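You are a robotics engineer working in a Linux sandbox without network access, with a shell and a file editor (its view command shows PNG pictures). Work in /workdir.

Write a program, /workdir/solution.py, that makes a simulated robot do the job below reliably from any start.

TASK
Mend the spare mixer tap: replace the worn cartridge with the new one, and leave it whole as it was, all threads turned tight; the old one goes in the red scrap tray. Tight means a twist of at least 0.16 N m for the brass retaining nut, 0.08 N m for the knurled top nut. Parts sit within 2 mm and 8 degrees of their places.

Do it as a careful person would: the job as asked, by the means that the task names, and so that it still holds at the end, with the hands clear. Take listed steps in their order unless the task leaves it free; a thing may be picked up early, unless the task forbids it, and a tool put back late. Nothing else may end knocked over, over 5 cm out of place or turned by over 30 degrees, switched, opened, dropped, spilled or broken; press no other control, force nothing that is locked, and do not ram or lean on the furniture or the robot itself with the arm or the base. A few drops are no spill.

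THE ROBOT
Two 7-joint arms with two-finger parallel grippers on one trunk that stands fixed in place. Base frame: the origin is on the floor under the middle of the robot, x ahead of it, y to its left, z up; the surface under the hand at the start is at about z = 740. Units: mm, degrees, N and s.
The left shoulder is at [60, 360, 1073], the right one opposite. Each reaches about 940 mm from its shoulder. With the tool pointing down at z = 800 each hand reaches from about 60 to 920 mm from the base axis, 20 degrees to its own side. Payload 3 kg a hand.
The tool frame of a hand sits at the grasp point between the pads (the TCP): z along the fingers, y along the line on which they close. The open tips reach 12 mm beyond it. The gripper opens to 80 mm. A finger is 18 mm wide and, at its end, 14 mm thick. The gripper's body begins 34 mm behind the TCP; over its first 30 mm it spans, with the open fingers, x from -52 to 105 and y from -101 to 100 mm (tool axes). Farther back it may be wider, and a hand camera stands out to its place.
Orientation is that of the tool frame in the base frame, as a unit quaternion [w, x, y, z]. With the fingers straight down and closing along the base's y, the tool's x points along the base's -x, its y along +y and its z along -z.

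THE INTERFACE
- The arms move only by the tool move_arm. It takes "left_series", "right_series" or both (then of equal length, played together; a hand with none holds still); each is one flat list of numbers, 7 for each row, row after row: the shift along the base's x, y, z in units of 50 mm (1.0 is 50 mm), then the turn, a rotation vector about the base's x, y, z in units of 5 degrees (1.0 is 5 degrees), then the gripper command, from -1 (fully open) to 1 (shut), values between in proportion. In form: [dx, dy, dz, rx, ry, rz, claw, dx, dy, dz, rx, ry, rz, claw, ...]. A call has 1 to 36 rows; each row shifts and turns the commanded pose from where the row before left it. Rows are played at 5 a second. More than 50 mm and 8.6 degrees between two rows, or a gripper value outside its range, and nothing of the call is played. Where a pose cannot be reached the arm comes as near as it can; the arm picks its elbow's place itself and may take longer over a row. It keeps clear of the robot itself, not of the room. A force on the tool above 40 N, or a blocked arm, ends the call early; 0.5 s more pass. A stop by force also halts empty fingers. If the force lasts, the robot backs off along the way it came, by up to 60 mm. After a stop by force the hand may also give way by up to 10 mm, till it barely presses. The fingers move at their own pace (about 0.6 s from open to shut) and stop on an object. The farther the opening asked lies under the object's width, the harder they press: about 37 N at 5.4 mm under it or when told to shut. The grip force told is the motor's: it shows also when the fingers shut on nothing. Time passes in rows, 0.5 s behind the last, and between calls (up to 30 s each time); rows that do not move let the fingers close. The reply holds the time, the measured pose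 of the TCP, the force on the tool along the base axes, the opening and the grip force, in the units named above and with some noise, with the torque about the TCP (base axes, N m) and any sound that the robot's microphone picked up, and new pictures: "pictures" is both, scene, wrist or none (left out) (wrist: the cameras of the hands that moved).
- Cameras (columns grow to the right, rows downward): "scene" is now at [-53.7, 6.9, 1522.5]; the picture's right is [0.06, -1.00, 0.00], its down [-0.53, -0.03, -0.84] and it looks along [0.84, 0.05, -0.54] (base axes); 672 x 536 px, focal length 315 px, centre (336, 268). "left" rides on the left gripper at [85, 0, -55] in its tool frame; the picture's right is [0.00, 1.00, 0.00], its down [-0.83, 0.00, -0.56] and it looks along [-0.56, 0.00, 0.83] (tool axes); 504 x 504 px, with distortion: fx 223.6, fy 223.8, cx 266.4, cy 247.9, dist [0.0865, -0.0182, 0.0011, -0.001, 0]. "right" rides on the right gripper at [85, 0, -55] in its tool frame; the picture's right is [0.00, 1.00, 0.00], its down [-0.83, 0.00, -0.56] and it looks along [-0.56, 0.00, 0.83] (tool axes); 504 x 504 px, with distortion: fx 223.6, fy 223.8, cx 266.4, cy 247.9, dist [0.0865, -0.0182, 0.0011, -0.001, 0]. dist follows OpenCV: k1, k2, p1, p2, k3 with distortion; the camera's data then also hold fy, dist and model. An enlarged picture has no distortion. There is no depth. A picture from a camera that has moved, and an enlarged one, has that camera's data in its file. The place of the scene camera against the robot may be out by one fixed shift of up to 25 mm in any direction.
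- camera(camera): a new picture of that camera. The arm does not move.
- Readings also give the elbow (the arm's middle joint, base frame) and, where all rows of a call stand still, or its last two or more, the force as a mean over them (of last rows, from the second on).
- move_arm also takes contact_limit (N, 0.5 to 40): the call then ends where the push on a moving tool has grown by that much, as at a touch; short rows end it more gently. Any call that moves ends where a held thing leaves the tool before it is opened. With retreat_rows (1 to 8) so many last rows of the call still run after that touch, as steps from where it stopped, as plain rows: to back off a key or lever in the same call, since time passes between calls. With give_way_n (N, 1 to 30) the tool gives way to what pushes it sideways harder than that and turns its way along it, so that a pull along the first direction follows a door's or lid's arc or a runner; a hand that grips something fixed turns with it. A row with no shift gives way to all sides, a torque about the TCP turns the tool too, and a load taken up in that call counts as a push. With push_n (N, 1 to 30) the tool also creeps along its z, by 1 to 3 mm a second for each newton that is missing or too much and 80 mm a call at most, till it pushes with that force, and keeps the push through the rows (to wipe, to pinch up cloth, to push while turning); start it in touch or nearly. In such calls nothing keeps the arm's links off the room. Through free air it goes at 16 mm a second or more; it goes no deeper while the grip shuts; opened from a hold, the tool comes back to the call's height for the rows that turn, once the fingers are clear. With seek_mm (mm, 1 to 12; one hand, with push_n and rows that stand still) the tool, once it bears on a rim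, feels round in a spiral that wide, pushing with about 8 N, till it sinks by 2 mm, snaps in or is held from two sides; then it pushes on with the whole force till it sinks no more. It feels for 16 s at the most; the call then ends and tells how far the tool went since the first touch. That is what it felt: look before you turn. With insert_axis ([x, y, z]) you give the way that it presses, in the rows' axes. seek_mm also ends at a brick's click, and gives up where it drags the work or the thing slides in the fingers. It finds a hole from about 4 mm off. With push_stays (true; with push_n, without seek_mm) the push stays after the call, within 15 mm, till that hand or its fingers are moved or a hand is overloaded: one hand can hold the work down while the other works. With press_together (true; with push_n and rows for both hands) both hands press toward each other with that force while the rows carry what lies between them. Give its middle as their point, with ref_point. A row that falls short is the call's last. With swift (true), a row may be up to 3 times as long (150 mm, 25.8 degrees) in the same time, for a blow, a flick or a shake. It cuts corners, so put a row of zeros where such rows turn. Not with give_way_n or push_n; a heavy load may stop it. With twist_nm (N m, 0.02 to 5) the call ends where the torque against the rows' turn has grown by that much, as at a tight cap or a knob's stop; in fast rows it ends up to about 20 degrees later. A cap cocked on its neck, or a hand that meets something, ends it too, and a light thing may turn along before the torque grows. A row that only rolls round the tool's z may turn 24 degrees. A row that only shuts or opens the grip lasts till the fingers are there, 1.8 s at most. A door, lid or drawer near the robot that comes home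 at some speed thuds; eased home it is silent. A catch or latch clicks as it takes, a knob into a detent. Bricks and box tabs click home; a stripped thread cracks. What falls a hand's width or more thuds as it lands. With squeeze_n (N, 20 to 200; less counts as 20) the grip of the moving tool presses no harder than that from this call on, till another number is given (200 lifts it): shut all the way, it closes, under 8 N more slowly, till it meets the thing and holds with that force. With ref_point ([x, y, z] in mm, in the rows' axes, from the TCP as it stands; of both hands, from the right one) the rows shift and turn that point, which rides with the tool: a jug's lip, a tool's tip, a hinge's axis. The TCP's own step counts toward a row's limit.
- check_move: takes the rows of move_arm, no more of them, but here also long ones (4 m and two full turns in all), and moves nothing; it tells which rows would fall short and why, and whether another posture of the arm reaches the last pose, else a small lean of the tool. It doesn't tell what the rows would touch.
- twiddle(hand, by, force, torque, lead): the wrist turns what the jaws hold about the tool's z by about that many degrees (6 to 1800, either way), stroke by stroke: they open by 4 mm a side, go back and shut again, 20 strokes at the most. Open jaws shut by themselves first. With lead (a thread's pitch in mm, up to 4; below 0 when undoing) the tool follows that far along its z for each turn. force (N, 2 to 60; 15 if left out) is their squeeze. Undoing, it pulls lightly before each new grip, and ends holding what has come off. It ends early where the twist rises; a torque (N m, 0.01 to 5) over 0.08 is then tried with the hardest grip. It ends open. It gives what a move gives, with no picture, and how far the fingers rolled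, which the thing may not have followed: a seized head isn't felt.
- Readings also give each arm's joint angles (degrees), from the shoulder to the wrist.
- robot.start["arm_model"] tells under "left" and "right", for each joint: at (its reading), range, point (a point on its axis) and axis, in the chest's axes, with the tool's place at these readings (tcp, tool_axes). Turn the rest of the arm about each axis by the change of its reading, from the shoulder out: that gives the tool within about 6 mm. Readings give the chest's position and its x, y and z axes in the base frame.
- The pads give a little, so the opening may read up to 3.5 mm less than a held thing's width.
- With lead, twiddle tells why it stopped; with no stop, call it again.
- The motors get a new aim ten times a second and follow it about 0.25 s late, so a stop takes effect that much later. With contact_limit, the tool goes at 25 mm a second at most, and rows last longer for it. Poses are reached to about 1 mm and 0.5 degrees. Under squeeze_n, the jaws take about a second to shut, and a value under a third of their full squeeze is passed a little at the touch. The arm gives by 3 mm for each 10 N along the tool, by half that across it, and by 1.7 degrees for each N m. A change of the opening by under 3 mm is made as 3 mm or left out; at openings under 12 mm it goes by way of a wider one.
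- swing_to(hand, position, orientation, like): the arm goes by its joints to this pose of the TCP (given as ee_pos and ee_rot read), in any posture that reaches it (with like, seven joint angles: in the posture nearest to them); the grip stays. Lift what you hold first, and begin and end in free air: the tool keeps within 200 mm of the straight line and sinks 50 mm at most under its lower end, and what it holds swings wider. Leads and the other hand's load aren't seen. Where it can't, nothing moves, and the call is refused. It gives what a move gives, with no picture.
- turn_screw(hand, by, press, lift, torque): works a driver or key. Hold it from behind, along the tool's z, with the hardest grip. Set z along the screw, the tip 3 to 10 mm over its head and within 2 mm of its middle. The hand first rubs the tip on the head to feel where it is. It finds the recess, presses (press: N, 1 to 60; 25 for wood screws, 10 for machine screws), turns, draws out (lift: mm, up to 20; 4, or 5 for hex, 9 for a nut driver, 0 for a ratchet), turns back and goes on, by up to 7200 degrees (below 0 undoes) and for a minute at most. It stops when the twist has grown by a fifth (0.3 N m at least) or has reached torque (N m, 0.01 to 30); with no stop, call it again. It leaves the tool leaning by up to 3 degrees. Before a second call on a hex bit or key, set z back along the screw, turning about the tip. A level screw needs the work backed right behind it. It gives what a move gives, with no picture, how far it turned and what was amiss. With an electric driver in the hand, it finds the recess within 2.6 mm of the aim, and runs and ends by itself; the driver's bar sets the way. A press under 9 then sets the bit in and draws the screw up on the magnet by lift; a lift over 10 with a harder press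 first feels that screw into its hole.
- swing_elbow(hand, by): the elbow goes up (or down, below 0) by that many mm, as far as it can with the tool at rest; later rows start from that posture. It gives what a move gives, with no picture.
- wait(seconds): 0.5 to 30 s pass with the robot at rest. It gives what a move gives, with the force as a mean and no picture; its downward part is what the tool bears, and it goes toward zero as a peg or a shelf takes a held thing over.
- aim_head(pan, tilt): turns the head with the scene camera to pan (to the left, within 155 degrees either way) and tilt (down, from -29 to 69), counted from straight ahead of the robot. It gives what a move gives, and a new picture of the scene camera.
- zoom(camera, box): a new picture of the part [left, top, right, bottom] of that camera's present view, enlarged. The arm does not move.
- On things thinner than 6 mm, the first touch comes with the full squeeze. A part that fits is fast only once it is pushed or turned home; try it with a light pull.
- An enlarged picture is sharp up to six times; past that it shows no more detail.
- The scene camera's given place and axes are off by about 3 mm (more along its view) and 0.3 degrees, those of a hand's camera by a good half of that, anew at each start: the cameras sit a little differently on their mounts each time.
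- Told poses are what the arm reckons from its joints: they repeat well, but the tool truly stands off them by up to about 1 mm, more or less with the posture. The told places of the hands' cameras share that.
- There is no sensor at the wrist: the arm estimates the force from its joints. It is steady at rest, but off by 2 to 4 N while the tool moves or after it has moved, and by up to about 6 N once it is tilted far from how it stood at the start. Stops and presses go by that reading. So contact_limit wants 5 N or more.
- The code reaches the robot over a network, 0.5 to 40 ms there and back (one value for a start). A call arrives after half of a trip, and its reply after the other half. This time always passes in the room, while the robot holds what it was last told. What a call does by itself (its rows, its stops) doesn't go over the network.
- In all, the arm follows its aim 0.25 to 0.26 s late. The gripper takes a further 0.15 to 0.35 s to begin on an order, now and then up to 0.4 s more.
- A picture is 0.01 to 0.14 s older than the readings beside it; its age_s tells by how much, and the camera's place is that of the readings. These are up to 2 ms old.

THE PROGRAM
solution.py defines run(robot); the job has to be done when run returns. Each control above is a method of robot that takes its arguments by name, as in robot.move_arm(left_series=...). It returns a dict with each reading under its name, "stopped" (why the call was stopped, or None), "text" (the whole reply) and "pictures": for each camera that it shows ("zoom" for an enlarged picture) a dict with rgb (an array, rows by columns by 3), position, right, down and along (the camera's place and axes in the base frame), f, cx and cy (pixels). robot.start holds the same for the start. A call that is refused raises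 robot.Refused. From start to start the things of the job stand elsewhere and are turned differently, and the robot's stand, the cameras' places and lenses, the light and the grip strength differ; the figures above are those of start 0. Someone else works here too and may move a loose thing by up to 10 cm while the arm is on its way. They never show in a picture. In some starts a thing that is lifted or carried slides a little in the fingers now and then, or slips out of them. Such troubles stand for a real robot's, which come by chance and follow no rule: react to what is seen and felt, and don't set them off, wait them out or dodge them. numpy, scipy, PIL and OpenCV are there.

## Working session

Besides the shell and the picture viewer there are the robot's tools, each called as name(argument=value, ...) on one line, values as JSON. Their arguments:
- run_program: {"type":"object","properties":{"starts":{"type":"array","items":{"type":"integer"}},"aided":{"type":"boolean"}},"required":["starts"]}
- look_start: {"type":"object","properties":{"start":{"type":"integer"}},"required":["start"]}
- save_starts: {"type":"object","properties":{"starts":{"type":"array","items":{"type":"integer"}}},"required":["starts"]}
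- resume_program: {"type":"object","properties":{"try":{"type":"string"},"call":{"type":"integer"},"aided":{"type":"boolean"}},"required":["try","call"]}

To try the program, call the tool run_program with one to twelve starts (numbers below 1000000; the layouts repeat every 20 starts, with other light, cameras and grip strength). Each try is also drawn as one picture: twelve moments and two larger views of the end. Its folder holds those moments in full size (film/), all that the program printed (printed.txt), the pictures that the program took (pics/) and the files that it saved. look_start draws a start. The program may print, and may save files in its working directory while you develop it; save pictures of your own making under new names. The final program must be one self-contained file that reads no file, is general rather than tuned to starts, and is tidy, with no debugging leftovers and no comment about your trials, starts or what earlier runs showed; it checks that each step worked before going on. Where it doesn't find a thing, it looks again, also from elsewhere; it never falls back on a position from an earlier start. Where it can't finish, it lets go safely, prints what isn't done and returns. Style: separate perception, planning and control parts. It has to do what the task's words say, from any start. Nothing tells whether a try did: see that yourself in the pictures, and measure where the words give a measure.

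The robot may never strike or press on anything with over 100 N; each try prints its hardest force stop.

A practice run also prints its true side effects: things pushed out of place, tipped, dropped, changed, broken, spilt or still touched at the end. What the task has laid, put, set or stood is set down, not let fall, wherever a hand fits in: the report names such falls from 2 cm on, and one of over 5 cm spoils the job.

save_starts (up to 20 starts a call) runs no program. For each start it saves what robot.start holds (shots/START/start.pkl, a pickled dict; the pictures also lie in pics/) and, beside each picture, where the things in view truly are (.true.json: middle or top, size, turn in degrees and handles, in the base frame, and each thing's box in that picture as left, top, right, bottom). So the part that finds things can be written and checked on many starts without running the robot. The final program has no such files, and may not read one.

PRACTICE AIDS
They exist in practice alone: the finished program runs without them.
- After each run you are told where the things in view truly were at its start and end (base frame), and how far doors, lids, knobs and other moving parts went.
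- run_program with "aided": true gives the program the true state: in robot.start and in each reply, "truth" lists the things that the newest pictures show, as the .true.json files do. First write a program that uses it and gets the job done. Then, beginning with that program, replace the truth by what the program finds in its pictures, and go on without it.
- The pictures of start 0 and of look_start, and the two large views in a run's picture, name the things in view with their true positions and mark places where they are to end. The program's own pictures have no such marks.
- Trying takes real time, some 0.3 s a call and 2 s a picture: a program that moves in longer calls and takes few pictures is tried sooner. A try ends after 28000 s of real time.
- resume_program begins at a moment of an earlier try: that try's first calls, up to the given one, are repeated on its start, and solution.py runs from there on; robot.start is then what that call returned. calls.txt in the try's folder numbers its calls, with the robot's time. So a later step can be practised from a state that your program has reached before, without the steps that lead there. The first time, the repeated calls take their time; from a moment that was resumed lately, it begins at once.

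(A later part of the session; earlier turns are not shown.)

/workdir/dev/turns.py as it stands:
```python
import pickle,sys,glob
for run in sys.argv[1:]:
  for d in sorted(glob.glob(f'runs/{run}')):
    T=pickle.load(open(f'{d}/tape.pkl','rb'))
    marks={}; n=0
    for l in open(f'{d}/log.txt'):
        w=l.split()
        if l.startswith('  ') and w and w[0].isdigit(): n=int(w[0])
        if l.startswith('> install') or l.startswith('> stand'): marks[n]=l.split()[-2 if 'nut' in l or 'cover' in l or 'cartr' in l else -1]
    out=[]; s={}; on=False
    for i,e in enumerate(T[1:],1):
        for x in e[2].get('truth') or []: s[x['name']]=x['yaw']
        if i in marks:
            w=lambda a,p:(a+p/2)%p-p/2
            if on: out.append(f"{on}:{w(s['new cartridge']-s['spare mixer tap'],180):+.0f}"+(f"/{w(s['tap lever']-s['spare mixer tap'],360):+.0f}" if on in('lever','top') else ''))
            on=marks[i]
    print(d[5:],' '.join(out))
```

```bash
cd /workdir && for d in runs/050_* runs/049_* runs/032_*; do echo "$(python3 dev/turns.py ${d#runs/} 2>/dev/null | awk '{print $1,$NF}')"; sed -n '/install top/,$p' $d/log.txt | grep -A2 ' twid ' | grep -v '^--' | sed -E "s/\{'hand.*0.8\}//; s/\{'squeeze_n': 200\}//; s/ t [0-9.]+ \[ *[0-9.]+ +[0-9.]+ +/ [/; s/tilt [0-9.]+ q7 [-0-9.]+//; s/stopped: the twist.*/STOP/" | awk '/twid/{print "     ",$0; next} {a=b; b=$0} END{print "     ",a; print "     ",b}' | cut -c1-170; done 2>&1 | head -150
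```

```text
050_start0 top:+3/+1
        385 twid l n0  [915.5] yaw -114.7  F [0.4, -0.4, 0.9] Tz 0.18 w 35.3 g 0.1 ['fingers rolled: 32.0', 'strokes: 2', 'STOP
        387 twid l n0  [915.2] yaw -0.8  F [-0.2, -0.7, -1.5] Tz 0.27 w 35.3 g 0.0 ['fingers rolled: 2.0', 'strokes: 2', 'STOP
        388 move l n7  [914.2] yaw 89.8  F [-0.8, -1.1, 0.1] Tz 0.03 w 22.6 g 37.0 
        389 move l n8  [914.9] yaw 30.1  F [1.1, -0.8, -0.3] Tz 0.33 w 22.3 g 37.1 
050_start22 top:-4/-7
        324 twid l n0  [916.5] yaw -118.6  F [0.5, 1.5, -0.1] Tz 0.03 w 34.6 g 0.0 ['heard: snap', 'fingers rolled: 32.0', 'strokes: 2', 'STOP
        326 twid l n0  [916.7] yaw -6.2  F [-0.8, 0.3, -0.4] Tz 0.13 w 34.4 g 0.2 ['fingers rolled: 2.0', 'strokes: 2', 'STOP
        327 move l n8  [915.9] yaw 90.1  F [1.6, -0.4, 0.0] Tz 0.02 w 22.5 g 36.7 
        328 move l n8  [916. ] yaw 31.1  F [4.5, 0.6, -0.9] Tz 0.39 w 22.1 g 37.3 
050_start47 top:+3/+3
        328 twid l n0  [913.4] yaw -110.4  F [-0.2, 0.0, -1.0] Tz -0.09 w 35.4 g 0.0 ['fingers rolled: 32.0', 'strokes: 2', 'STOP
        330 twid l n0  [913.8] yaw -7.3  F [1.2, 1.4, -2.0] Tz -0.01 w 35.4 g 0.0 ['fingers rolled: 2.0', 'strokes: 2', 'STOP
        331 move l n8  [913.9] yaw 86.1  F [2.6, -0.6, -0.8] Tz -0.03 w 22.4 g 44.0 
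        332 move l n8  [913.9] yaw 27.1  F [0.3, 0.5, 1.6] Tz 0.54 w 21.8 g 44.3 
050_start62 top:+2/-2
        333 twid l n0  [916.6] yaw -114.4  F [0.8, 0.5, 0.2] Tz 0.23 w 35.3 g 0.0 ['heard: snap', 'fingers rolled: 32.0', 'strokes: 2', 'STOP
        335 twid l n0  [916.3] yaw -13.9  F [-0.3, -0.3, 0.6] Tz 0.23 w 36.1 g 0.1 ['fingers rolled: 18.0', 'strokes: 2', 'STOP
        336 move l n8  [915.9] yaw 89.8  F [2.7, 0.2, 1.0] Tz 0.23 w 22.0 g 33.7 
        337 move l n8  [916. ] yaw 30.0  F [1.2, -1.0, -0.1] Tz 0.26 w 22.4 g 34.5 
050_start8 top:-2/-7
        351 twid l n0  [921.4] yaw -145.0  F [0.4, -0.9, 0.0] Tz 0.09 w 35.3 g 0.0 ['fingers rolled: 2.0', 'strokes: 2', 'STOP
        352 move l n9  [921.7] yaw -24.8  F [0.0, -1.1, 0.0] Tz 0.11 w 22.3 g 35.3 
        353 move l n8  [921.2] yaw -84.3  F [-0.7, -1.0, 0.4] Tz 0.28 w 22.1 g 34.9 ['heard: snap']
050_start81 top:+3/+0
        347 twid l n0  [921.1] yaw -103.6  F [0.9, -0.2, 0.7] Tz -0.15 w 35.9 g 0.1 ['fingers rolled: 32.0', 'strokes: 2', 'STOP
        349 twid l n0  [920.7] yaw 8.4  F [0.7, 0.4, 1.0] Tz -0.1 w 35.9 g 0.0 ['fingers rolled: 2.0', 'strokes: 2', 'STOP
        350 move l n7  [921.1] yaw 94.6  F [0.1, 0.1, 0.0] Tz -0.01 w 22.1 g 28.7 
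        351 move l n8  [921.1] yaw 34.9  F [2.2, -2.5, 1.5] Tz 0.27 w 22.7 g 28.5 
050_start83 top:+3/+2
        327 twid l n0  [924.3] yaw -114.4  F [0.2, -1.0, 0.3] Tz 0.15 w 36.4 g 0.0 ['fingers rolled: 32.0', 'strokes: 2', 'STOP
        329 twid l n0  [924.5] yaw 1.7  F [-0.3, -0.4, 0.8] Tz 0.23 w 35.6 g 0.0 ['fingers rolled: 2.0', 'strokes: 2', 'STOP
        330 move l n8  [924.3] yaw 94.0  F [-2.0, -1.2, -0.8] Tz 0.16 w 22.2 g 31.3 
        331 move l n8  [924.2] yaw 34.4  F [-1.2, 0.5, -0.1] Tz 0.49 w 22.6 g 30.8 
050_start84 top:+0/-2
        339 twid l n0  [923.2] yaw -166.9  F [0.0, -0.5, 1.5] Tz -0.07 w 35.4 g 0.1 ['fingers rolled: 21.0', 'strokes: 2', 'STOP
        340 move l n9  [922.5] yaw -46.9  F [0.2, 0.1, 0.2] Tz -0.11 w 22.1 g 39.2 
        341 move l n8  [922.4] yaw -106.5  F [-4.6, -0.1, 2.2] Tz 0.41 w 22.4 g 38.6 
050_start85 top:+4/+2
        340 twid l n0  [908.9] yaw -112.8  F [0.4, -0.7, -0.7] Tz -0.02 w 36.3 g 0.0 ['fingers rolled: 32.0', 'strokes: 2', 'STOP
        342 twid l n0  [910.8] yaw -12.4  F [-0.5, 0.7, 0.1] Tz 0.11 w 36.3 g 0.0 ['fingers rolled: 18.0', 'strokes: 2', 'STOP
        343 move l n8  [910.4] yaw 89.0  F [-1.1, -0.6, 0.3] Tz 0.01 w 22.2 g 31.2 
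        344 move l n8  [910.6] yaw 29.4  F [-0.5, -1.4, -0.2] Tz 0.24 w 22.2 g 30.8 
050_start86 top:+3/+2
        327 twid l n0  [920.5] yaw -112.8  F [-0.4, -0.4, -1.3] Tz -0.02 w 35.3 g 0.1 ['fingers rolled: 31.0', 'strokes: 2', 'STOP
        329 twid l n0  [920.5] yaw 3.9  F [0.8, 0.1, -1.0] Tz 0.11 w 35.3 g 0.1 ['fingers rolled: 2.0', 'strokes: 2', 'STOP
        330 move l n7  [920.8] yaw 84.9  F [-1.0, 0.3, -1.0] Tz 0.14 w 22.4 g 30.9 
        331 move l n8  [921.1] yaw 25.1  F [3.2, -1.2, -0.7] Tz 0.4 w 22.1 g 30.6 
050_start87 top:+3/+1
        324 twid l n0  [911.7] yaw -115.2  F [1.0, -1.1, -0.7] Tz 0.06 w 36.2 g 0.0 ['fingers rolled: 32.0', 'strokes: 2', 'STOP
        326 twid l n0  [911.6] yaw -6.0  F [1.8, -0.7, 0.0] Tz 0.06 w 35.3 g 0.1 ['fingers rolled: 2.0', 'strokes: 2', 'STOP
        327 move l n7  [911.4] yaw 86.1  F [-0.2, 0.4, -0.6] Tz -0.04 w 22.2 g 38.9 
        328 move l n8  [911.7] yaw 26.3  F [-1.8, -1.8, -0.2] Tz 0.18 w 22.1 g 39.3 
050_start89 top:-4/-8
        332 twid l n0  [917.2] yaw -157.7  F [0.7, -0.1, -1.1] Tz 0.03 w 36.3 g 0.0 ['fingers rolled: 27.0', 'strokes: 2', 'STOP
        333 move l n9  [916.4] yaw -37.4  F [2.2, 0.1, -0.2] Tz 0.07 w 22.6 g 43.8 
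        334 move l n8  [916.3] yaw -96.8  F [0.7, -1.7, -0.1] Tz 0.29 w 22.6 g 44.0 ['heard: snap']
049_start0 top:+4/+2
        343 twid l n0  [915.6] yaw -116.7  F [0.3, 0.1, -0.4] Tz 0.1 w 36.3 g 0.0 ['fingers rolled: 32.0', 'strokes: 2', 'STOP
        345 twid l n0  [915. ] yaw 1.1  F [0.2, -1.3, 0.1] Tz -0.04 w 36.0 g 0.0 ['fingers rolled: 2.0', 'strokes: 2', 'STOP
        346 move l n7  [914.7] yaw 90.1  F [1.7, -1.8, -0.1] Tz 0.05 w 22.0 g 36.9 
        347 move l n8  [914.6] yaw 30.6  F [0.4, 0.3, -0.6] Tz 0.56 w 22.6 g 37.1 
049_start2 top:+3/+2
        390 twid l n0  [923.6] yaw -113.0  F [0.1, 2.3, 0.5] Tz -0.08 w 36.3 g 0.0 ['fingers rolled: 32.0', 'strokes: 2', 'STOP
        392 twid l n0  [924.5] yaw 2.7  F [-0.1, 1.2, 0.4] Tz 0.05 w 35.6 g 0.0 ['fingers rolled: 2.0', 'strokes: 2', 'STOP
        393 move l n7  [924.6] yaw 91.3  F [-1.4, 1.6, -0.1] Tz -0.05 w 22.5 g 34.1 
        394 move l n8  [924.6] yaw 31.4  F [1.6, 1.8, -1.3] Tz 0.26 w 22.4 g 33.9 
049_start20 top:+3/+1
        358 twid l n0  [916.5] yaw -114.2  F [-1.0, 2.1, 0.5] Tz 0.16 w 35.6 g 0.1 ['fingers rolled: 32.0', 'strokes: 2', 'STOP
        360 twid l n0  [916.8] yaw 1.6  F [0.8, 0.5, -1.2] Tz 0.27 w 35.4 g 0.0 ['fingers rolled: 2.0', 'strokes: 2', 'STOP
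        361 move l n7  [917.2] yaw 89.9  F [2.5, 1.5, 2.1] Tz 0.15 w 22.4 g 37.9 
        362 move l n8  [917.5] yaw 29.8  F [2.3, 0.3, 2.2] Tz 0.13 w 21.8 g 37.9 
049_start22 top:+3/+2
        364 twid l n0  [916. ] yaw -110.7  F [1.0, 1.2, -1.5] Tz 0.06 w 34.9 g 0.1 ['fingers rolled: 32.0', 'strokes: 2', 'STOP
        366 twid l n0  [916.6] yaw 6.0  F [0.9, 1.0, 0.5] Tz 0.01 w 35.3 g 0.0 ['fingers rolled: 2.0', 'strokes: 2', 'STOP
        367 move l n7  [917.3] yaw 91.0  F [2.9, 0.8, 0.6] Tz 0.02 w 22.3 g 36.9 
        368 move l n8  [916.8] yaw 31.8  F [6.8, 0.0, -0.8] Tz 0.32 w 22.3 g 36.7 
049_start24 top:+3/+1
        343 twid l n0  [908. ] yaw -168.6  F [0.5, -0.2, 1.3] Tz 0.02 w 35.3 g 0.0 ['fingers rolled: 22.0', 'strokes: 2', 'STOP
        344 move l n9  [906.8] yaw -48.7  F [0.5, 0.8, 1.1] Tz 0.04 w 22.0 g 31.8 
        345 move l n8  [907. ] yaw -108.0  F [1.2, 1.6, -0.1] Tz 0.23 w 22.4 g 31.7 
049_start25 top:+3/+1
        356 twid l n0  [920.6] yaw -120.9  F [-2.2, 1.7, -0.3] Tz 0.03 w 36.1 g 0.1 ['fingers rolled: 31.0', 'strokes: 2', 'STOP
        358 twid l n0  [920.7] yaw -11.3  F [-0.1, 1.4, -1.3] Tz 0.16 w 36.3 g 0.1 ['fingers rolled: 2.0', 'strokes: 2', 'STOP
        359 move l n8  [920.4] yaw 89.1  F [0.4, 2.7, -1.0] Tz 0.09 w 22.1 g 37.5 
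        360 move l n8  [920.4] yaw 29.5  F [-2.2, 1.3, 1.4] Tz 0.33 w 22.5 g 37.2 
049_start29 top:+3/+0
        340 twid l n0  [908.7] yaw -106.3  F [0.5, -0.8, 0.3] Tz -0.17 w 36.3 g 0.1 ['fingers rolled: 32.0', 'strokes: 2', 'STOP
        342 twid l n0  [909.4] yaw 9.4  F [0.1, 0.6, -0.3] Tz -0.08 w 35.6 g 0.1 ['fingers rolled: 2.0', 'strokes: 2', 'STOP
        343 move l n8  [909. ] yaw 102.3  F [-3.0, -0.2, -0.2] Tz -0.07 w 22.1 g 34.1 
        344 move l n8  [909.1] yaw 42.6  F [1.5, 0.1, 0.0] Tz 0.09 w 22.5 g 33.9 
049_start4 top:+3/+1
        343 twid l n0  [904.6] yaw -164.4  F [0.5, 0.0, 0.2] Tz -0.16 w 35.8 g 0.1 ['fingers rolled: 22.0', 'strokes: 2', 'STOP
        344 move l n9  [904.7] yaw -44.0  F [1.5, 0.9, 1.7] Tz -0.13 w 22.1 g 31.8 
        345 move l n8  [904.7] yaw -104.0  F [0.7, 0.9, 1.3] Tz -0.05 w 22.7 g 31.8 
049_start47 top:-3/-4
        408 twid l n0  [913.2] yaw -113.3  F [0.4, 0.7, -2.6] Tz 0.08 w 35.4 g 0.1 ['fingers rolled: 32.0', 'strokes: 2', 'STOP
        410 twid l n0  [913.8] yaw 1.7  F [1.1, 0.3, -0.4] Tz 0.02 w 35.6 g 0.1 ['fingers rolled: 2.0', 'strokes: 2', 'STOP
        411 move l n7  [913.8] yaw 85.2  F [-0.5, 0.4, -2.0] Tz 0.14 w 22.1 g 44.7 
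        412 move l n8  [913.9] yaw 25.4  F [0.5, -0.5, -1.7] Tz 0.3 w 22.1 g 43.8 
049_start6 top:+3/+1
        366 twid l n0  [913.9] yaw -164.3  F [-0.1, -0.4, 1.4] Tz 0.0 w 35.5 g 0.1 ['fingers rolled: 22.0', 'strokes: 2', 'STOP
        367 move l n9  [913.2] yaw -44.2  F [1.2, 1.8, 0.3] Tz 0.2 w 22.0 g 34.7 
        368 move l n8  [913.3] yaw -104.0  F [3.0, 1.6, 0.3] Tz 0.07 w 22.6 g 35.3 
049_start63 top:+3/+1
        332 twid l n0  [919.3] yaw -114.4  F [-0.9, 0.8, -0.4] Tz -0.08 w 36.3 g 0.0 ['fingers rolled: 32.0', 'strokes: 2', 'STOP
        334 twid l n0  [920.2] yaw 4.2  F [-0.7, 0.7, 0.5] Tz -0.08 w 35.9 g 0.2 ['fingers rolled: 1.0', 'strokes: 2', 'STOP
        335 move l n8  [919.6] yaw 96.2  F [-0.9, 0.7, 0.2] Tz -0.09 w 22.3 g 29.5 
        336 move l n8  [919.6] yaw 36.7  F [1.2, 0.7, 0.3] Tz 0.08 w 22.5 g 28.6 
049_start8 top:-4/-5
        488 twid l n0  [921.1] yaw -167.1  F [-0.5, -1.3, 0.6] Tz 0.07 w 35.3 g 0.0 ['fingers rolled: 22.0', 'strokes: 2', 'STOP
        489 move l n9  [920.8] yaw -46.7  F [-0.1, 0.5, -0.6] Tz 0.05 w 22.3 g 35.4 
        490 move l n8  [921. ] yaw -106.3  F [-0.7, -2.6, -0.7] Tz 0.32 w 22.0 g 34.8 
032_start21 top:+0/-2
        336 twid l n0  [921.7] yaw -126.7  F [1.2, -0.9, -1.5] Tz -0.1 w 35.2 g 0.1 ['fingers rolled: 42.0', 'strokes: 2', 'STOP
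        338 twid l n0  [922. ] yaw -10.3  F [1.3, 0.3, -0.9] Tz -0.17 w 35.2 g 0.0 ['fingers rolled: 2.0', 'strokes: 2', 'STOP
        339 move l n8  [922. ] yaw 91.9  F [1.7, 0.5, -2.2] Tz -0.01 w 22.0 g 35.0 
        340 move l n8  [922. ] yaw 32.2  F [-1.1, -0.3, -1.1] Tz 0.22 w 22.4 g 35.3 
032_start23 top:+0/-1
        324 twid l n0  [925.9] yaw -113.5  F [2.2, -0.2, -1.4] Tz 0.01 w 36.2 g 0.1 ['fingers rolled: 32.0', 'strokes: 2', 'STOP
        326 twid l n0  [926. ] yaw -11.6  F [1.0, 0.5, -1.1] Tz 0.06 w 35.2 g 0.0 ['fingers rolled: 17.0', 'strokes: 2', 'STOP
        327 move l n8  [924.8] yaw 94.5  F [-1.4, 0.6, -0.1] Tz 0.03 w 22.0 g 39.1 
        328 move l n8  [924.8] yaw 34.6  F [1.7, 0.1, -0.7] Tz 0.29 w 22.4 g 38.9 
032_start26 top:-4/-4
        550 twid l n0  [914.5] yaw -112.4  F [1.6, 0.7, -0.8] Tz 0.08 w 36.4 g 0.0 ['fingers rolled: 32.0', 'strokes: 2', 'STOP
        552 twid l n0  [914.3] yaw 5.2  F [1.0, 0.0, 0.0] Tz 0.1 w 35.8 g 0.1 ['fingers rolled: 2.0', 'strokes: 2', 'STOP
        553 move l n7  [914.2] yaw 84.6  F [-1.2, -0.7, -0.3] Tz 0.27 w 22.4 g 33.7 
        554 move l n8  [914.2] yaw 24.6  F [0.9, 0.8, -0.4] Tz 0.21 w 22.4 g 33.7 
032_start27 top:-1/-3
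        337 twid l n0  [917.4] yaw -115.1  F [-1.2, 2.2, -1.2] Tz -0.05 w 36.3 g 0.1 ['fingers rolled: 32.0', 'strokes: 2', 'STOP
        339 twid l n0  [917.2] yaw 0.3  F [0.6, 1.9, -0.3] Tz 0.04 w 35.7 g 0.0 ['fingers rolled: 2.0', 'strokes: 2', 'STOP
        340 move l n7  [917.3] yaw 84.4  F [-1.8, 3.1, -2.4] Tz -0.06 w 22.2 g 41.9 
        341 move l n8  [917.3] yaw 25.0  F [1.0, 2.7, -0.4] Tz 0.22 w 22.2 g 42.1 
032_start28 top:+0/-4
        321 twid l n0  [906.7] yaw -121.0  F [0.2, 0.4, 1.2] Tz 0.06 w 35.2 g 0.2 ['fingers rolled: 32.0', 'strokes: 2', 'STOP
        323 twid l n0  [906.9] yaw -7.5  F [0.9, 1.1, 0.1] Tz 0.33 w 35.2 g 0.0 ['fingers rolled: 2.0', 'strokes: 2', 'STOP
        324 move l n7  [905.7] yaw 82.1  F [-1.9, 0.4, -0.5] Tz 0.11 w 22.5 g 39.3 
        325 move l n8  [905.8] yaw 22.3  F [3.0, -1.1, -0.4] Tz 0.21 w 22.1 g 39.1 
032_start4 top:-1/-2
        329 twid l n0  [905.4] yaw -114.2  F [1.5, -0.2, 1.3] Tz -0.21 w 35.8 g 0.1 ['fingers rolled: 32.0', 'strokes: 2', 'STOP
        331 twid l n0  [905.1] yaw 1.9  F [0.4, 0.3, 0.6] Tz -0.09 w 35.3 g 0.0 ['fingers rolled: 2.0', 'strokes: 2', 'STOP
        332 move l n7  [904.9] yaw 90.0  F [1.9, -0.1, 1.1] Tz -0.16 w 22.4 g 32.4 
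        333 move l n8  [904.9] yaw 30.4  F [0.6, 0.3, 1.8] Tz 0.27 w 22.4 g 31.7 
032_start40 top:+1/+0
        378 twid l n0  [906.7] yaw -120.7  F [-2.8, -1.1, 0.9] Tz -0.03 w 35.5 g 0.1 ['fingers rolled: 31.0', 'strokes: 2', 'STOP
        380 twid l n0  [907.2] yaw -2.6  F [-0.6, -0.8, 2.1] Tz 0.1 w 35.3 g 0.1 ['fingers rolled: 2.0', 'strokes: 2', 'STOP
        381 move l n8  [906.7] yaw 89.8  F [-1.7, -0.4, 1.9] Tz -0.14 w 22.4 g 34.8 
        382 move l n8  [906.6] yaw 29.9  F [0.8, -1.4, 0.1] Tz -0.01 w 22.2 g 34.7 
032_start42 top:+0/-3
        328 twid l n0  [920.9] yaw -109.4  F [0.8, -0.8, -1.2] Tz -0.19 w 35.8 g 0.1 ['fingers rolled: 32.0', 'strokes: 2', 'STOP
```

```bash
cd /workdir && for d in runs/*; do [ -f $d/log.txt ] && awk -v d=$d '/^> /{c=$0} /^> (install|remove|scrap)/{s=$0} /heard/{match($0,/heard[^\x27]*/); print substr($0,RSTART,RLENGTH) " | " s " | " $2 " | " d " " $1}' $d/log.txt; done > tmp/heard.txt; cut -d'|' -f1-2 tmp/heard.txt | sort | uniq -c | sort -rn | head -40; grep snap tmp/heard.txt | head -60
```

```text
     56 heard: pop | > remove dome cover 
     42 heard: snap | > install dome cover 
      6 heard: thud | > remove lever 
      6 heard: thud | > remove dome cover 
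      5 heard: thud | > scrap worn cartridge 
      5 heard: thud | > remove top nut 
      5 heard: thud |  
      4 heard: snap | > install top nut 
      3 heard: thud | > install lever 
      3 heard: thud | > install brass nut 
      3 heard: pop |  
      2 heard: thud | > install dome cover 
      1 heard: thud, thud, thud, thud | > scrap worn cartridge 
      1 heard: thud | > remove brass nut 
      1 heard: thud | > install new cartridge 
      1 heard: snap | > scrap  
      1 heard: snap | > install lever 
      1 heard |  
heard: snap | > scrap  | move | runs/017_start1 210
heard: snap | > install dome cover | move | runs/026_start0 207
heard: snap | > install dome cover | move | runs/026_start1 206
heard: snap | > install dome cover | move | runs/026_start3 206
heard: snap | > install dome cover | move | runs/026_start4 310
heard: snap | > install dome cover | move | runs/026_start6 206
heard: snap | > install dome cover | move | runs/026_start7 228
heard: snap | > install dome cover | move | runs/026_start8 229
heard: snap | > install dome cover | move | runs/031_start0 284
heard: snap | > install dome cover | move | runs/031_start2 287
heard: snap | > install dome cover | move | runs/032_start21 264
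heard: snap | > install dome cover | move | runs/032_start23 265
heard: snap | > install dome cover | move | runs/032_start26 377
heard: snap | > install dome cover | move | runs/032_start27 265
heard: snap | > install dome cover | move | runs/032_start28 262
heard: snap | > install dome cover | move | runs/032_start4 270
heard: snap | > install dome cover | move | runs/032_start40 319
heard: snap | > install dome cover | move | runs/032_start42 268
heard: snap | > install dome cover | move | runs/032_start5 265
heard: snap | > install dome cover | move | runs/032_start9 270
heard: snap | > install dome cover | move | runs/036_start41 392
heard: snap | > install dome cover | move | runs/036_start43 570
heard: snap | > install dome cover | move | runs/036_start45 453
heard: snap | > install dome cover | move | runs/036_start60 458
heard: snap | > install dome cover | move | runs/049_start0 264
heard: snap | > install dome cover | move | runs/049_start2 312
heard: snap | > install dome cover | move | runs/049_start20 280
heard: snap | > install dome cover | move | runs/049_start22 283
heard: snap | > install dome cover | move | runs/049_start24 262
heard: snap | > install dome cover | move | runs/049_start25 276
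heard: snap | > install dome cover | move | runs/049_start29 263
heard: snap | > install dome cover | move | runs/049_start4 265
heard: snap | > install dome cover | move | runs/049_start47 331
heard: snap | > install dome cover | move | runs/049_start6 287
heard: snap | > install dome cover | move | runs/049_start63 255
heard: snap | > install dome cover | move | runs/049_start8 406
heard: snap | > install dome cover | move | runs/050_start0 309
heard: snap | > install top nut | twid | runs/050_start22 324
heard: snap | > install lever | move | runs/050_start47 283
heard: snap | > install top nut | twid | runs/050_start62 333
heard: snap | > install top nut | move | runs/050_start8 353
heard: snap | > install dome cover | move | runs/050_start81 276
heard: snap | > install dome cover | move | runs/050_start83 252
heard: snap | > install dome cover | move | runs/050_start84 262
heard: snap | > install dome cover | move | runs/050_start85 267
heard: snap | > install dome cover | move | runs/050_start86 253
heard: snap | > install dome cover | move | runs/050_start87 251
heard: snap | > install top nut | move | runs/050_start89 334
```

```bash
cd /workdir && for s in 050_start22 050_start47 050_start62 050_start8 050_start89 050_start84 049_start22 049_start8 049_start47; do echo "== $s"; sed -n '/install dome/,/install lever/p' runs/$s/log.txt | sed -n '/= held/,/= put/p' | grep -v '^    #\| wait ' | sed -E "s/\{'contact_limit': /cl /; s/q7 [-0-9.]+//; s/ t [0-9.]+//; s/ g [0-9.]+//" | tail -n +4 | cut -c1-170; done
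```

```text
== 050_start22
  245 move l n1 cl 20} [809.  135.4 888.2] yaw -2.3 tilt 0.2  F [0.5, 1.5, -0.3] Tz 0.0 w 47.9 
  246 move l n1 cl 20} [809.2 135.1 886.1] yaw -2.3 tilt 0.2  F [1.4, 2.0, -0.7] Tz 0.16 w 47.9 
  247 move l n1 cl 20} [809.2 135.3 884. ] yaw -2.3 tilt 0.2  F [1.8, 1.7, 0.5] Tz -0.03 w 47.9 
  248 move l n1 cl 20} [809.2 135.  882.7] yaw -2.3 tilt 0.3  F [1.4, 1.5, 2.3] Tz 0.06 w 47.9 
  249 move l n1 cl 20} [809.2 135.  882.6] yaw -2.3 tilt 0.3  F [1.8, 1.6, 5.1] Tz 0.06 w 47.9 
  250 move l n1 cl 20} [809.3 135.  882.5] yaw -2.3 tilt 0.4  F [0.7, 1.7, 8.2] Tz 0.05 w 47.9 
  251 move l n1 cl 20} [809.2 134.9 882.4] yaw -2.2 tilt 0.6  F [1.8, 2.0, 12.2] Tz 0.05 w 47.9 
  252 move l n3 cl 40} [809.4 134.8 882.6] yaw -2.2 tilt 0.1  F [2.0, 2.8, 2.7] Tz 0.05 w 47.9 
   = put [ 0.54 -1.03  0.58]
== 050_start47
  247 move l n1 cl 20} [684.4  98.8 886.8] yaw -1.5 tilt 0.6  F [-0.3, 0.4, 0.3] Tz -0.05 w 47.2 
  248 move l n1 cl 20} [684.6  98.7 884.7] yaw -1.5 tilt 0.6  F [-0.5, 0.3, 0.0] Tz -0.02 w 47.2 
  249 move l n1 cl 20} [684.3  99.  881.8] yaw -1.5 tilt 0.5  F [2.4, 0.7, -0.9] Tz 0.0 w 47.2 
  250 move l n1 cl 20} [684.4  99.1 880.1] yaw -1.4 tilt 0.5  F [2.2, 2.6, 0.6] Tz 0.0 w 47.2 
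  251 move l n1 cl 20} [684.5  99.1 879.9] yaw -1.5 tilt 0.3  F [1.4, 1.7, 4.9] Tz -0.04 w 47.2 
  252 move l n1 cl 20} [684.7  99.  879.8] yaw -1.5 tilt 0.3  F [-0.5, 2.6, 10.7] Tz -0.01 w 47.2 
  253 move l n2 cl 40} [684.4  99.2 880. ] yaw -1.5 tilt 0.5  F [2.1, 2.4, 2.8] Tz 0.02 w 47.2 
   = put [0.36 0.04 0.4 ]
== 050_start62
  249 move l n1 cl 20} [810.5 134.6 888.7] yaw -2.2 tilt 0.2  F [-0.3, -0.1, 0.6] Tz 0.32 w 48.1 
  250 move l n1 cl 20} [810.3 134.6 886.2] yaw -2.2 tilt 0.2  F [-0.3, -0.2, 1.1] Tz 0.26 w 48.1 
  251 move l n1 cl 20} [810.6 134.5 883.8] yaw -2.2 tilt 0.2  F [0.6, 0.4, 0.4] Tz 0.22 w 48.1 
  252 move l n1 cl 20} [810.5 134.4 881.8] yaw -2.2 tilt 0.3  F [-0.9, 0.1, 1.7] Tz 0.41 w 48.1 
  253 move l n1 cl 20} [810.8 134.3 881.7] yaw -2.2 tilt 0.2  F [-1.1, 0.1, 4.3] Tz 0.42 w 48.1 
  254 move l n1 cl 20} [810.7 134.3 881.7] yaw -2.2 tilt 0.1  F [-0.4, 0.4, 7.0] Tz 0.41 w 48.1 
  255 move l n1 cl 20} [810.3 134.5 881.6] yaw -2.2 tilt 0.4  F [2.5, -1.2, 11.8] Tz 0.35 w 48.1 
  256 move l n1 cl 20} [810.2 134.7 881.5] yaw -2.2 tilt 0.7  F [1.9, -1.1, 13.9] Tz 0.35 w 48.1 
  257 move l n3 cl 40} [810.3 134.7 881.8] yaw -2.2 tilt 0.1  F [0.4, -0.9, 0.4] Tz 0.24 w 48.1 
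   = put [ 0.23 -0.11  0.68]
== 050_start8
  245 move l n1 cl 20} [697.2  70.  894. ] yaw -2.4 tilt 0.5  F [-0.6, 0.1, 2.4] Tz 0.1 w 47.9 
  246 move l n1 cl 20} [697.5  69.6 891.7] yaw -2.4 tilt 0.5  F [-0.6, 0.0, 1.7] Tz 0.12 w 47.9 
  247 move l n1 cl 20} [697.6  69.8 888.9] yaw -2.4 tilt 0.5  F [-0.4, -0.5, 1.7] Tz 0.1 w 47.9 
  248 move l n1 cl 20} [697.6  69.8 887.2] yaw -2.4 tilt 0.5  F [-0.6, -0.4, 2.7] Tz 0.08 w 47.9 
  249 move l n1 cl 20} [697.9  69.6 887.2] yaw -2.4 tilt 0.3  F [-1.2, 0.2, 6.1] Tz 0.09 w 47.9 
  250 move l n1 cl 20} [697.7  69.8 887.1] yaw -2.4 tilt 0.3  F [-0.8, -0.6, 10.5] Tz 0.07 w 47.9 
  251 move l n1 cl 20} [697.6  69.9 887.1] yaw -2.4 tilt 0.2  F [0.1, -0.5, 13.5] Tz 0.08 w 47.9 
  252 move l n1 cl 20} [697.5  69.8 887. ] yaw -2.4 tilt 0.1  F [-0.7, -0.1, 16.7] Tz 0.08 w 47.9 
  253 move l n1 cl 20} [697.3  69.9 886.9] yaw -2.4 tilt 0.3  F [0.4, -1.1, 21.0] Tz 0.1 w 47.9 
  254 move l n4 cl 40} [697.5  69.9 887.3] yaw -2.4 tilt 0.6  F [-0.4, -0.3, 1.8] Tz 0.12 w 47.9 
   = put [ 0.18 -0.05  0.75]
== 050_start89
  254 move l n1 cl 20} [702.4 305.1 889.2] yaw 4.9 tilt 0.7  F [3.2, 1.9, -0.9] Tz 0.19 w 48.1 
  255 move l n1 cl 20} [702.7 305.2 886.5] yaw 4.9 tilt 0.8  F [2.0, 0.3, -0.3] Tz 0.18 w 48.1 
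  256 move l n1 cl 20} [703.  305.3 884.5] yaw 4.9 tilt 0.8  F [2.6, 0.3, -0.2] Tz 0.2 w 48.1 
  257 move l n1 cl 20} [702.8 305.1 882.7] yaw 4.9 tilt 0.7  F [2.5, 0.1, 1.2] Tz 0.18 w 48.1 
  258 move l n1 cl 20} [702.8 305.  882.5] yaw 4.9 tilt 0.6  F [2.1, 0.5, 4.9] Tz 0.22 w 48.1 
  259 move l n1 cl 20} [703.1 305.  882.3] yaw 4.9 tilt 0.3  F [0.3, 0.8, 10.8] Tz 0.22 w 48.1 
  260 move l n1 cl 20} [703.  305.1 882.3] yaw 4.9 tilt 0.2  F [2.0, -0.2, 13.0] Tz 0.22 w 48.1 
  261 move l n3 cl 40} [702.9 305.1 882.7] yaw 4.9 tilt 0.8  F [1.6, 0.0, 1.2] Tz 0.2 w 48.1 
   = put [ 0.38 -0.31  0.87]
== 050_start84
  254 move l n1 cl 20} [823.8 120.  893.7] yaw -5.5 tilt 0.1  F [-0.8, 0.7, 1.1] Tz -0.06 w 47.4 
  255 move l n1 cl 20} [823.8 119.9 891.9] yaw -5.5 tilt 0.1  F [-1.1, 1.0, 1.3] Tz 0.03 w 47.4 
  256 move l n1 cl 20} [823.9 119.9 889.4] yaw -5.5 tilt 0.1  F [-1.4, 1.1, 0.4] Tz 0.04 w 47.4 
  257 move l n1 cl 20} [824.1 119.7 888.8] yaw -5.5 tilt 0.3  F [-0.6, 1.2, 3.9] Tz 0.03 w 47.4 
  258 move l n1 cl 20} [823.7 119.7 888.8] yaw -5.5 tilt 0.3  F [0.6, 1.1, 6.7] Tz 0.0 w 47.4 
  259 move l n1 cl 20} [823.9 119.6 888.7] yaw -5.5 tilt 0.4  F [0.5, 1.1, 10.8] Tz 0.04 w 47.4 
  260 move l n1 cl 20} [823.9 119.7 888.7] yaw -5.5 tilt 0.5  F [-0.5, 0.1, 13.5] Tz 0.05 w 47.4 
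  261 move l n1 cl 20} [823.9 119.9 888.6] yaw -5.5 tilt 0.6  F [-0.1, 0.4, 16.8] Tz 0.08 w 47.4 
  262 move l n1 cl 20} [824.2 119.7 887.8] yaw -5.5 tilt 0.7  F [7.1, -2.1, 17.2] Tz 0.09 w 47.4 ['heard: snap']
  263 move l n1 cl 20} [824.2 119.7 887.8] yaw -5.5 tilt 0.7  F [2.0, -0.5, 22.7] Tz 0.09 w 47.4 
  264 move l n1 cl 20} [824.1 119.7 887.8] yaw -5.5 tilt 0.9  F [5.7, -1.3, 24.0] Tz 0.1 w 47.4 
  265 move l n5 cl 40} [824.2 119.7 887.8] yaw -5.4 tilt 0.3  F [-5.2, 2.1, 3.4] Tz 0.12 w 47.3 
   = put [ 0.16  0.16 -0.02]
== 049_start22
  275 move l n1 cl 20} [808.4 135.1 889.5] yaw -2.3 tilt 0.2  F [1.1, 1.7, 0.3] Tz 0.03 w 48.1 
  276 move l n1 cl 20} [808.5 135.1 887.1] yaw -2.3 tilt 0.2  F [-0.5, 0.6, -0.9] Tz -0.07 w 48.1 
  277 move l n1 cl 20} [808.5 135.  884.7] yaw -2.3 tilt 0.2  F [0.8, 1.4, 0.3] Tz 0.05 w 48.1 
  278 move l n1 cl 20} [808.6 135.4 882.5] yaw -2.3 tilt 0.3  F [2.0, 2.1, -0.4] Tz -0.15 w 48.1 
  279 move l n1 cl 20} [808.7 135.4 882.2] yaw -2.3 tilt 0.4  F [2.6, 2.8, 3.3] Tz -0.14 w 48.1 
  280 move l n1 cl 20} [808.7 135.3 882.2] yaw -2.3 tilt 0.3  F [1.6, 3.2, 6.4] Tz -0.14 w 48.1 
  281 move l n1 cl 20} [808.6 135.4 882.1] yaw -2.3 tilt 0.5  F [5.0, 2.4, 9.2] Tz -0.09 w 48.1 
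  282 move l n1 cl 20} [808.6 135.5 882. ] yaw -2.3 tilt 0.6  F [3.4, 2.8, 12.8] Tz -0.04 w 48.1 
  283 move l n1 cl 20} [809.2 135.5 881.1] yaw -2.3 tilt 0.8  F [5.4, 1.2, 15.8] Tz -0.04 w 48.1 ['heard: snap']
  284 move l n1 cl 20} [809.1 135.5 881.1] yaw -2.2 tilt 0.8  F [7.4, 1.1, 18.5] Tz -0.01 w 48.1 
  285 move l n1 cl 20} [809.1 135.5 881.1] yaw -2.2 tilt 0.9  F [5.2, 1.8, 22.8] Tz 0.0 w 48.1 
  286 move l n1 cl 20} [809.1 135.5 881.1] yaw -2.2 tilt 1.2  F [7.1, 2.0, 25.1] Tz 0.02 w 48.1 
  287 move l n1 cl 20} [809.1 135.5 881.1] yaw -2.2 tilt 1.2  F [6.4, 0.6, 26.7] Tz 0.01 w 48.1 
  288 move l n1 cl 20} [809.1 135.5 881.1] yaw -2.2 tilt 1.3  F [10.1, -0.1, 27.4] Tz -0.06 w 48.1 
  289 move l n5  [809.1 135.5 881.1] yaw -2.2 tilt 0.6  F [3.4, 2.1, -0.1] Tz -0.04 w 48.1 
   = put [ 0.91 -0.47 -1.03]
== 049_start8
  397 move l n1 cl 20} [697.   69.7 893.1] yaw -3.0 tilt 0.5  F [-0.1, -0.8, 1.1] Tz 0.22 w 48.1 
  398 move l n1 cl 20} [696.7  69.7 890.8] yaw -3.0 tilt 0.5  F [-0.5, -1.3, 1.2] Tz 0.18 w 48.1 
  399 move l n1 cl 20} [697.4  69.7 888.5] yaw -3.0 tilt 0.3  F [0.3, -0.3, 1.2] Tz 0.1 w 48.1 
  400 move l n1 cl 20} [697.2  69.8 886.7] yaw -2.9 tilt 0.2  F [2.4, -1.0, 2.2] Tz 0.12 w 48.1 
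  401 move l n1 cl 20} [697.2  69.7 886.6] yaw -2.9 tilt 0.2  F [1.4, -0.5, 5.6] Tz 0.12 w 48.1 
  402 move l n1 cl 20} [697.3  69.8 886.5] yaw -3.0 tilt 0.3  F [-0.1, -1.0, 10.5] Tz 0.11 w 48.1 
  403 move l n1 cl 20} [697.2  69.8 886.5] yaw -3.0 tilt 0.1  F [1.2, -1.0, 13.3] Tz 0.12 w 48.1 
  404 move l n1 cl 20} [697.1  69.8 886.4] yaw -2.9 tilt 0.3  F [2.0, -0.6, 17.7] Tz 0.11 w 48.1 
  405 move l n1 cl 20} [697.2  69.9 886.3] yaw -3.0 tilt 0.4  F [1.3, -1.4, 20.7] Tz 0.11 w 48.1 
  406 move l n1 cl 20} [697.7  69.9 885.3] yaw -2.9 tilt 0.5  F [3.2, -2.0, 22.9] Tz 0.21 w 48.1 ['heard: snap']
  407 move l n1 cl 20} [697.6  69.9 884.1] yaw -2.9 tilt 0.7  F [3.8, -1.8, 25.1] Tz 0.22 w 48.2 
  408 move l n1 cl 20} [697.3  69.8 882.7] yaw -2.9 tilt 0.5  F [4.0, -1.7, 25.1] Tz 0.09 w 48.1 
  409 move l n1 cl 20} [697.1  69.7 881.1] yaw -2.9 tilt 0.5  F [1.8, -0.9, 26.0] Tz 0.07 w 48.2 
  410 move l n1 cl 20} [697.1  70.  880.5] yaw -2.9 tilt 0.5  F [1.5, -0.7, 26.8] Tz 0.07 w 48.4 
  411 move l n1 cl 20} [697.1  70.  880.5] yaw -2.9 tilt 0.5  F [1.0, -0.7, 28.0] Tz 0.08 w 48.2 
  412 move l n4  [697.1  69.9 880.6] yaw -3.0 tilt 0.4  F [0.1, -3.1, 4.2] Tz 0.09 w 48.2 
   = put [ 0.1   0.06 -5.56]
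== 049_start47
  324 move l n1 cl 20} [684.2  99.1 887.3] yaw -0.3 tilt 0.6  F [2.3, 2.4, -0.4] Tz 0.04 w 47.8 
  325 move l n1 cl 20} [683.8  99.  884.8] yaw -0.3 tilt 0.5  F [0.7, 1.2, -1.3] Tz 0.01 w 47.8 
  326 move l n1 cl 20} [684.2  99.1 882.4] yaw -0.3 tilt 0.4  F [0.5, 0.3, -1.3] Tz 0.02 w 47.8 
  327 move l n1 cl 20} [684.   99.2 880.4] yaw -0.3 tilt 0.4  F [2.9, 0.6, 0.1] Tz -0.05 w 47.8 
  328 move l n1 cl 20} [684.2  99.1 880.2] yaw -0.3 tilt 0.5  F [1.4, 1.6, 4.4] Tz -0.06 w 47.8 
  329 move l n1 cl 20} [684.2  99.1 880.2] yaw -0.3 tilt 0.5  F [1.6, 0.6, 7.2] Tz -0.06 w 47.8 
  330 move l n1 cl 20} [684.1  99.1 880. ] yaw -0.3 tilt 0.3  F [2.3, 1.1, 11.9] Tz -0.07 w 47.8 
  331 move l n1 cl 20} [684.4  99.5 879. ] yaw -0.3 tilt 0.2  F [3.5, 1.1, 13.6] Tz 0.03 w 47.8 ['heard: snap']
  332 move l n1 cl 20} [684.4  99.5 879. ] yaw -0.2 tilt 0.1  F [2.6, 1.6, 18.7] Tz 0.02 w 47.8 
  333 move l n1 cl 20} [684.4  99.5 879. ] yaw -0.2 tilt 0.1  F [5.1, -0.1, 21.4] Tz 0.04 w 47.8 
  334 move l n1 cl 20} [684.4  99.5 878.9] yaw -0.3 tilt 0.2  F [5.4, 0.5, 26.0] Tz 0.04 w 47.8 
  335 move l n4  [684.5  99.5 878.9] yaw -0.3 tilt 0.3  F [4.7, 0.3, -1.2] Tz 0.02 w 47.8 
   = put [ 0.62  0.18 -1.02]
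```

```bash
cd /workdir && for d in runs/0{26,31,32,36,49,50}_*; do grep -B2 'heard: snap' $d/log.txt | grep -v '^--' | sed -E 's/.* t [0-9.]+ \[ *[0-9.]+ +[-0-9.]+ +([0-9.]+) *\].* F \[[-0-9.]+, [-0-9.]+, ([-0-9.]+)\].*/\1:\2/' | tr '\n' ' '; echo $d; done; python3 - <<'EOF'
import pickle
T=pickle.load(open('/workdir/runs/050_start84/tape.pkl','rb'))
r=T[262][2]; print({k:v for k,v in r.items() if not k.startswith(('left','right','text','truth'))})
r=T[261][2]; print([k for k in r if not k.startswith(('left','right','text','truth'))])
EOF
grep -n "stopped" runs/050_start84/log.txt runs/050_start8/log.txt | grep -v 'asked\|twist\|torque' | cut -c1-330
```

```text
942.5:-0.4 884.3:1.1 880.6:1.0 runs/026_start0
938.5:-0.5 880.3:0.9 870.5:4.5 runs/026_start1
runs/026_start2
939.7:-0.6 881.4:0.5 877.1:2.6 runs/026_start3
933.1:0.2 874.8:1.8 865.4:27.9 runs/026_start4
runs/026_start5
941.:0.3 883.3:0.2 878.6:2.5 runs/026_start6
949.3:-3.5 890.8:-1.0 887.1:1.2 runs/026_start7
948.:-0.2 890.8:2.1 886.:2.5 runs/026_start8
runs/026_start9
942.2:-0.8 890.3:0.4 880.2:2.5 runs/031_start0
953.3:0.7 900.8:0.7 890.6:0.6 runs/031_start2
949.5:-0.7 897.2:0.0 881.4:2.1 runs/032_start21
952.5:-1.1 900.1:-0.5 890.5:1.5 runs/032_start23
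942.7:0.6 890.:0.2 880.1:2.6 runs/032_start26
944.5:-1.2 892.5:-1.6 883.:0.6 runs/032_start27
934.:0.1 882.:1.4 871.9:2.5 runs/032_start28
932.9:-0.3 880.5:2.9 871.1:4.3 runs/032_start4
935.4:-0.5 883.8:2.7 872.5:3.6 runs/032_start40
950.5:-0.9 897.9:0.4 887.1:1.9 runs/032_start42
951.:-0.3 899.4:-0.2 888.8:2.5 runs/032_start5
938.:0.9 886.1:1.7 875.5:3.9 runs/032_start9
882.5:16.1 882.4:19.5 881.3:20.5 runs/036_start41
884.3:12.8 884.2:17.9 883.6:18.3 runs/036_start43
runs/036_start44
884.9:11.3 884.8:14.9 883.8:16.8 runs/036_start45
runs/036_start46
runs/036_start47
runs/036_start48
runs/036_start49
890.3:11.2 890.2:15.5 889.1:14.3 runs/036_start60
runs/036_start62
882.:9.3 881.9:11.6 880.8:12.1 runs/049_start0
891.2:11.4 891.1:15.5 890.3:17.3 runs/049_start2
883.7:13.7 883.5:18.2 882.6:19.2 runs/049_start20
882.1:9.2 882.:12.8 881.1:15.8 runs/049_start22
873.5:13.1 873.4:15.9 872.4:17.7 runs/049_start24
887.4:10.2 887.2:14.2 886.1:13.4 runs/049_start25
875.7:5.6 875.6:8.4 874.7:10.4 runs/049_start29
871.8:16.9 871.6:17.6 871.:19.7 runs/049_start4
880.2:7.2 880.:11.9 879.:13.6 runs/049_start47
879.3:15.3 879.2:17.7 878.6:21.2 runs/049_start6
887.1:11.9 886.9:16.3 885.9:17.9 runs/049_start63
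886.4:17.7 886.3:20.7 885.3:22.9 runs/049_start8
881.6:7.4 881.5:9.6 880.5:15.7 runs/050_start0
917.6:0.0 916.9:-0.1 916.5:-0.1 runs/050_start22
898.2:9.6 898.:12.5 897.4:14.3 runs/050_start47
917.3:0.4 916.9:3.3 916.6:0.2 runs/050_start62
921.4:0.0 921.7:0.0 921.2:0.4 runs/050_start8
887.7:10.9 887.6:13.8 886.5:15.6 runs/050_start81
891.2:14.7 891.2:17.4 890.3:19.2 runs/050_start83
888.7:13.5 888.6:16.8 887.8:17.2 runs/050_start84
875.9:7.2 875.8:9.8 875.:11.2 runs/050_start85
886.8:10.6 886.7:15.5 885.8:17.3 runs/050_start86
877.2:13.3 877.1:16.7 876.5:19.8 runs/050_start87
917.2:-1.1 916.4:-0.2 916.3:-0.1 runs/050_start89
{'stopped': None, 'clock': 418.4, 'chest position': [-0.1, -0.2, 1072.9], 'chest axes': [[1.0, 0.0, 0.0003], [0.0, 1.0, 0.0002], [-0.0003, -0.0002, 1.0]], 'head pan, tilt': [-4.5, 41.9], 'heard': 'snap', 'stops so far': '1, the hardest at 40 N', 'pictures': {}}
['stopped', 'clock', 'chest position', 'chest axes', 'head pan, tilt', 'stops so far', 'pictures']
runs/050_start84/log.txt:217:  188 move l n30 {'contact_limit': 20} t 304.6 [821.  120.1 887.1] yaw -14.6 tilt 0.7 q7 3.1 F [-0.8, 0.9, 1.6] Tz -0.09 w 24.8 g 39.2 ['stopped in row 20 (left hand): the force on the tool passed its limit at 40 N (the readings are from after the']
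runs/050_start8/log.txt:207:  178 move l n1 {'contact_limit': 20} t 281.1 [697.4  69.4 885.4] yaw -3.1 tilt 0.3 q7 21.3 F [0.0, 0.3, 1.5] Tz 0.08 w 24.8 g 35.0 ['stopped in row 1 (left hand): the force on the tool passed its limit at 40 N (the readings are from after the ']
```

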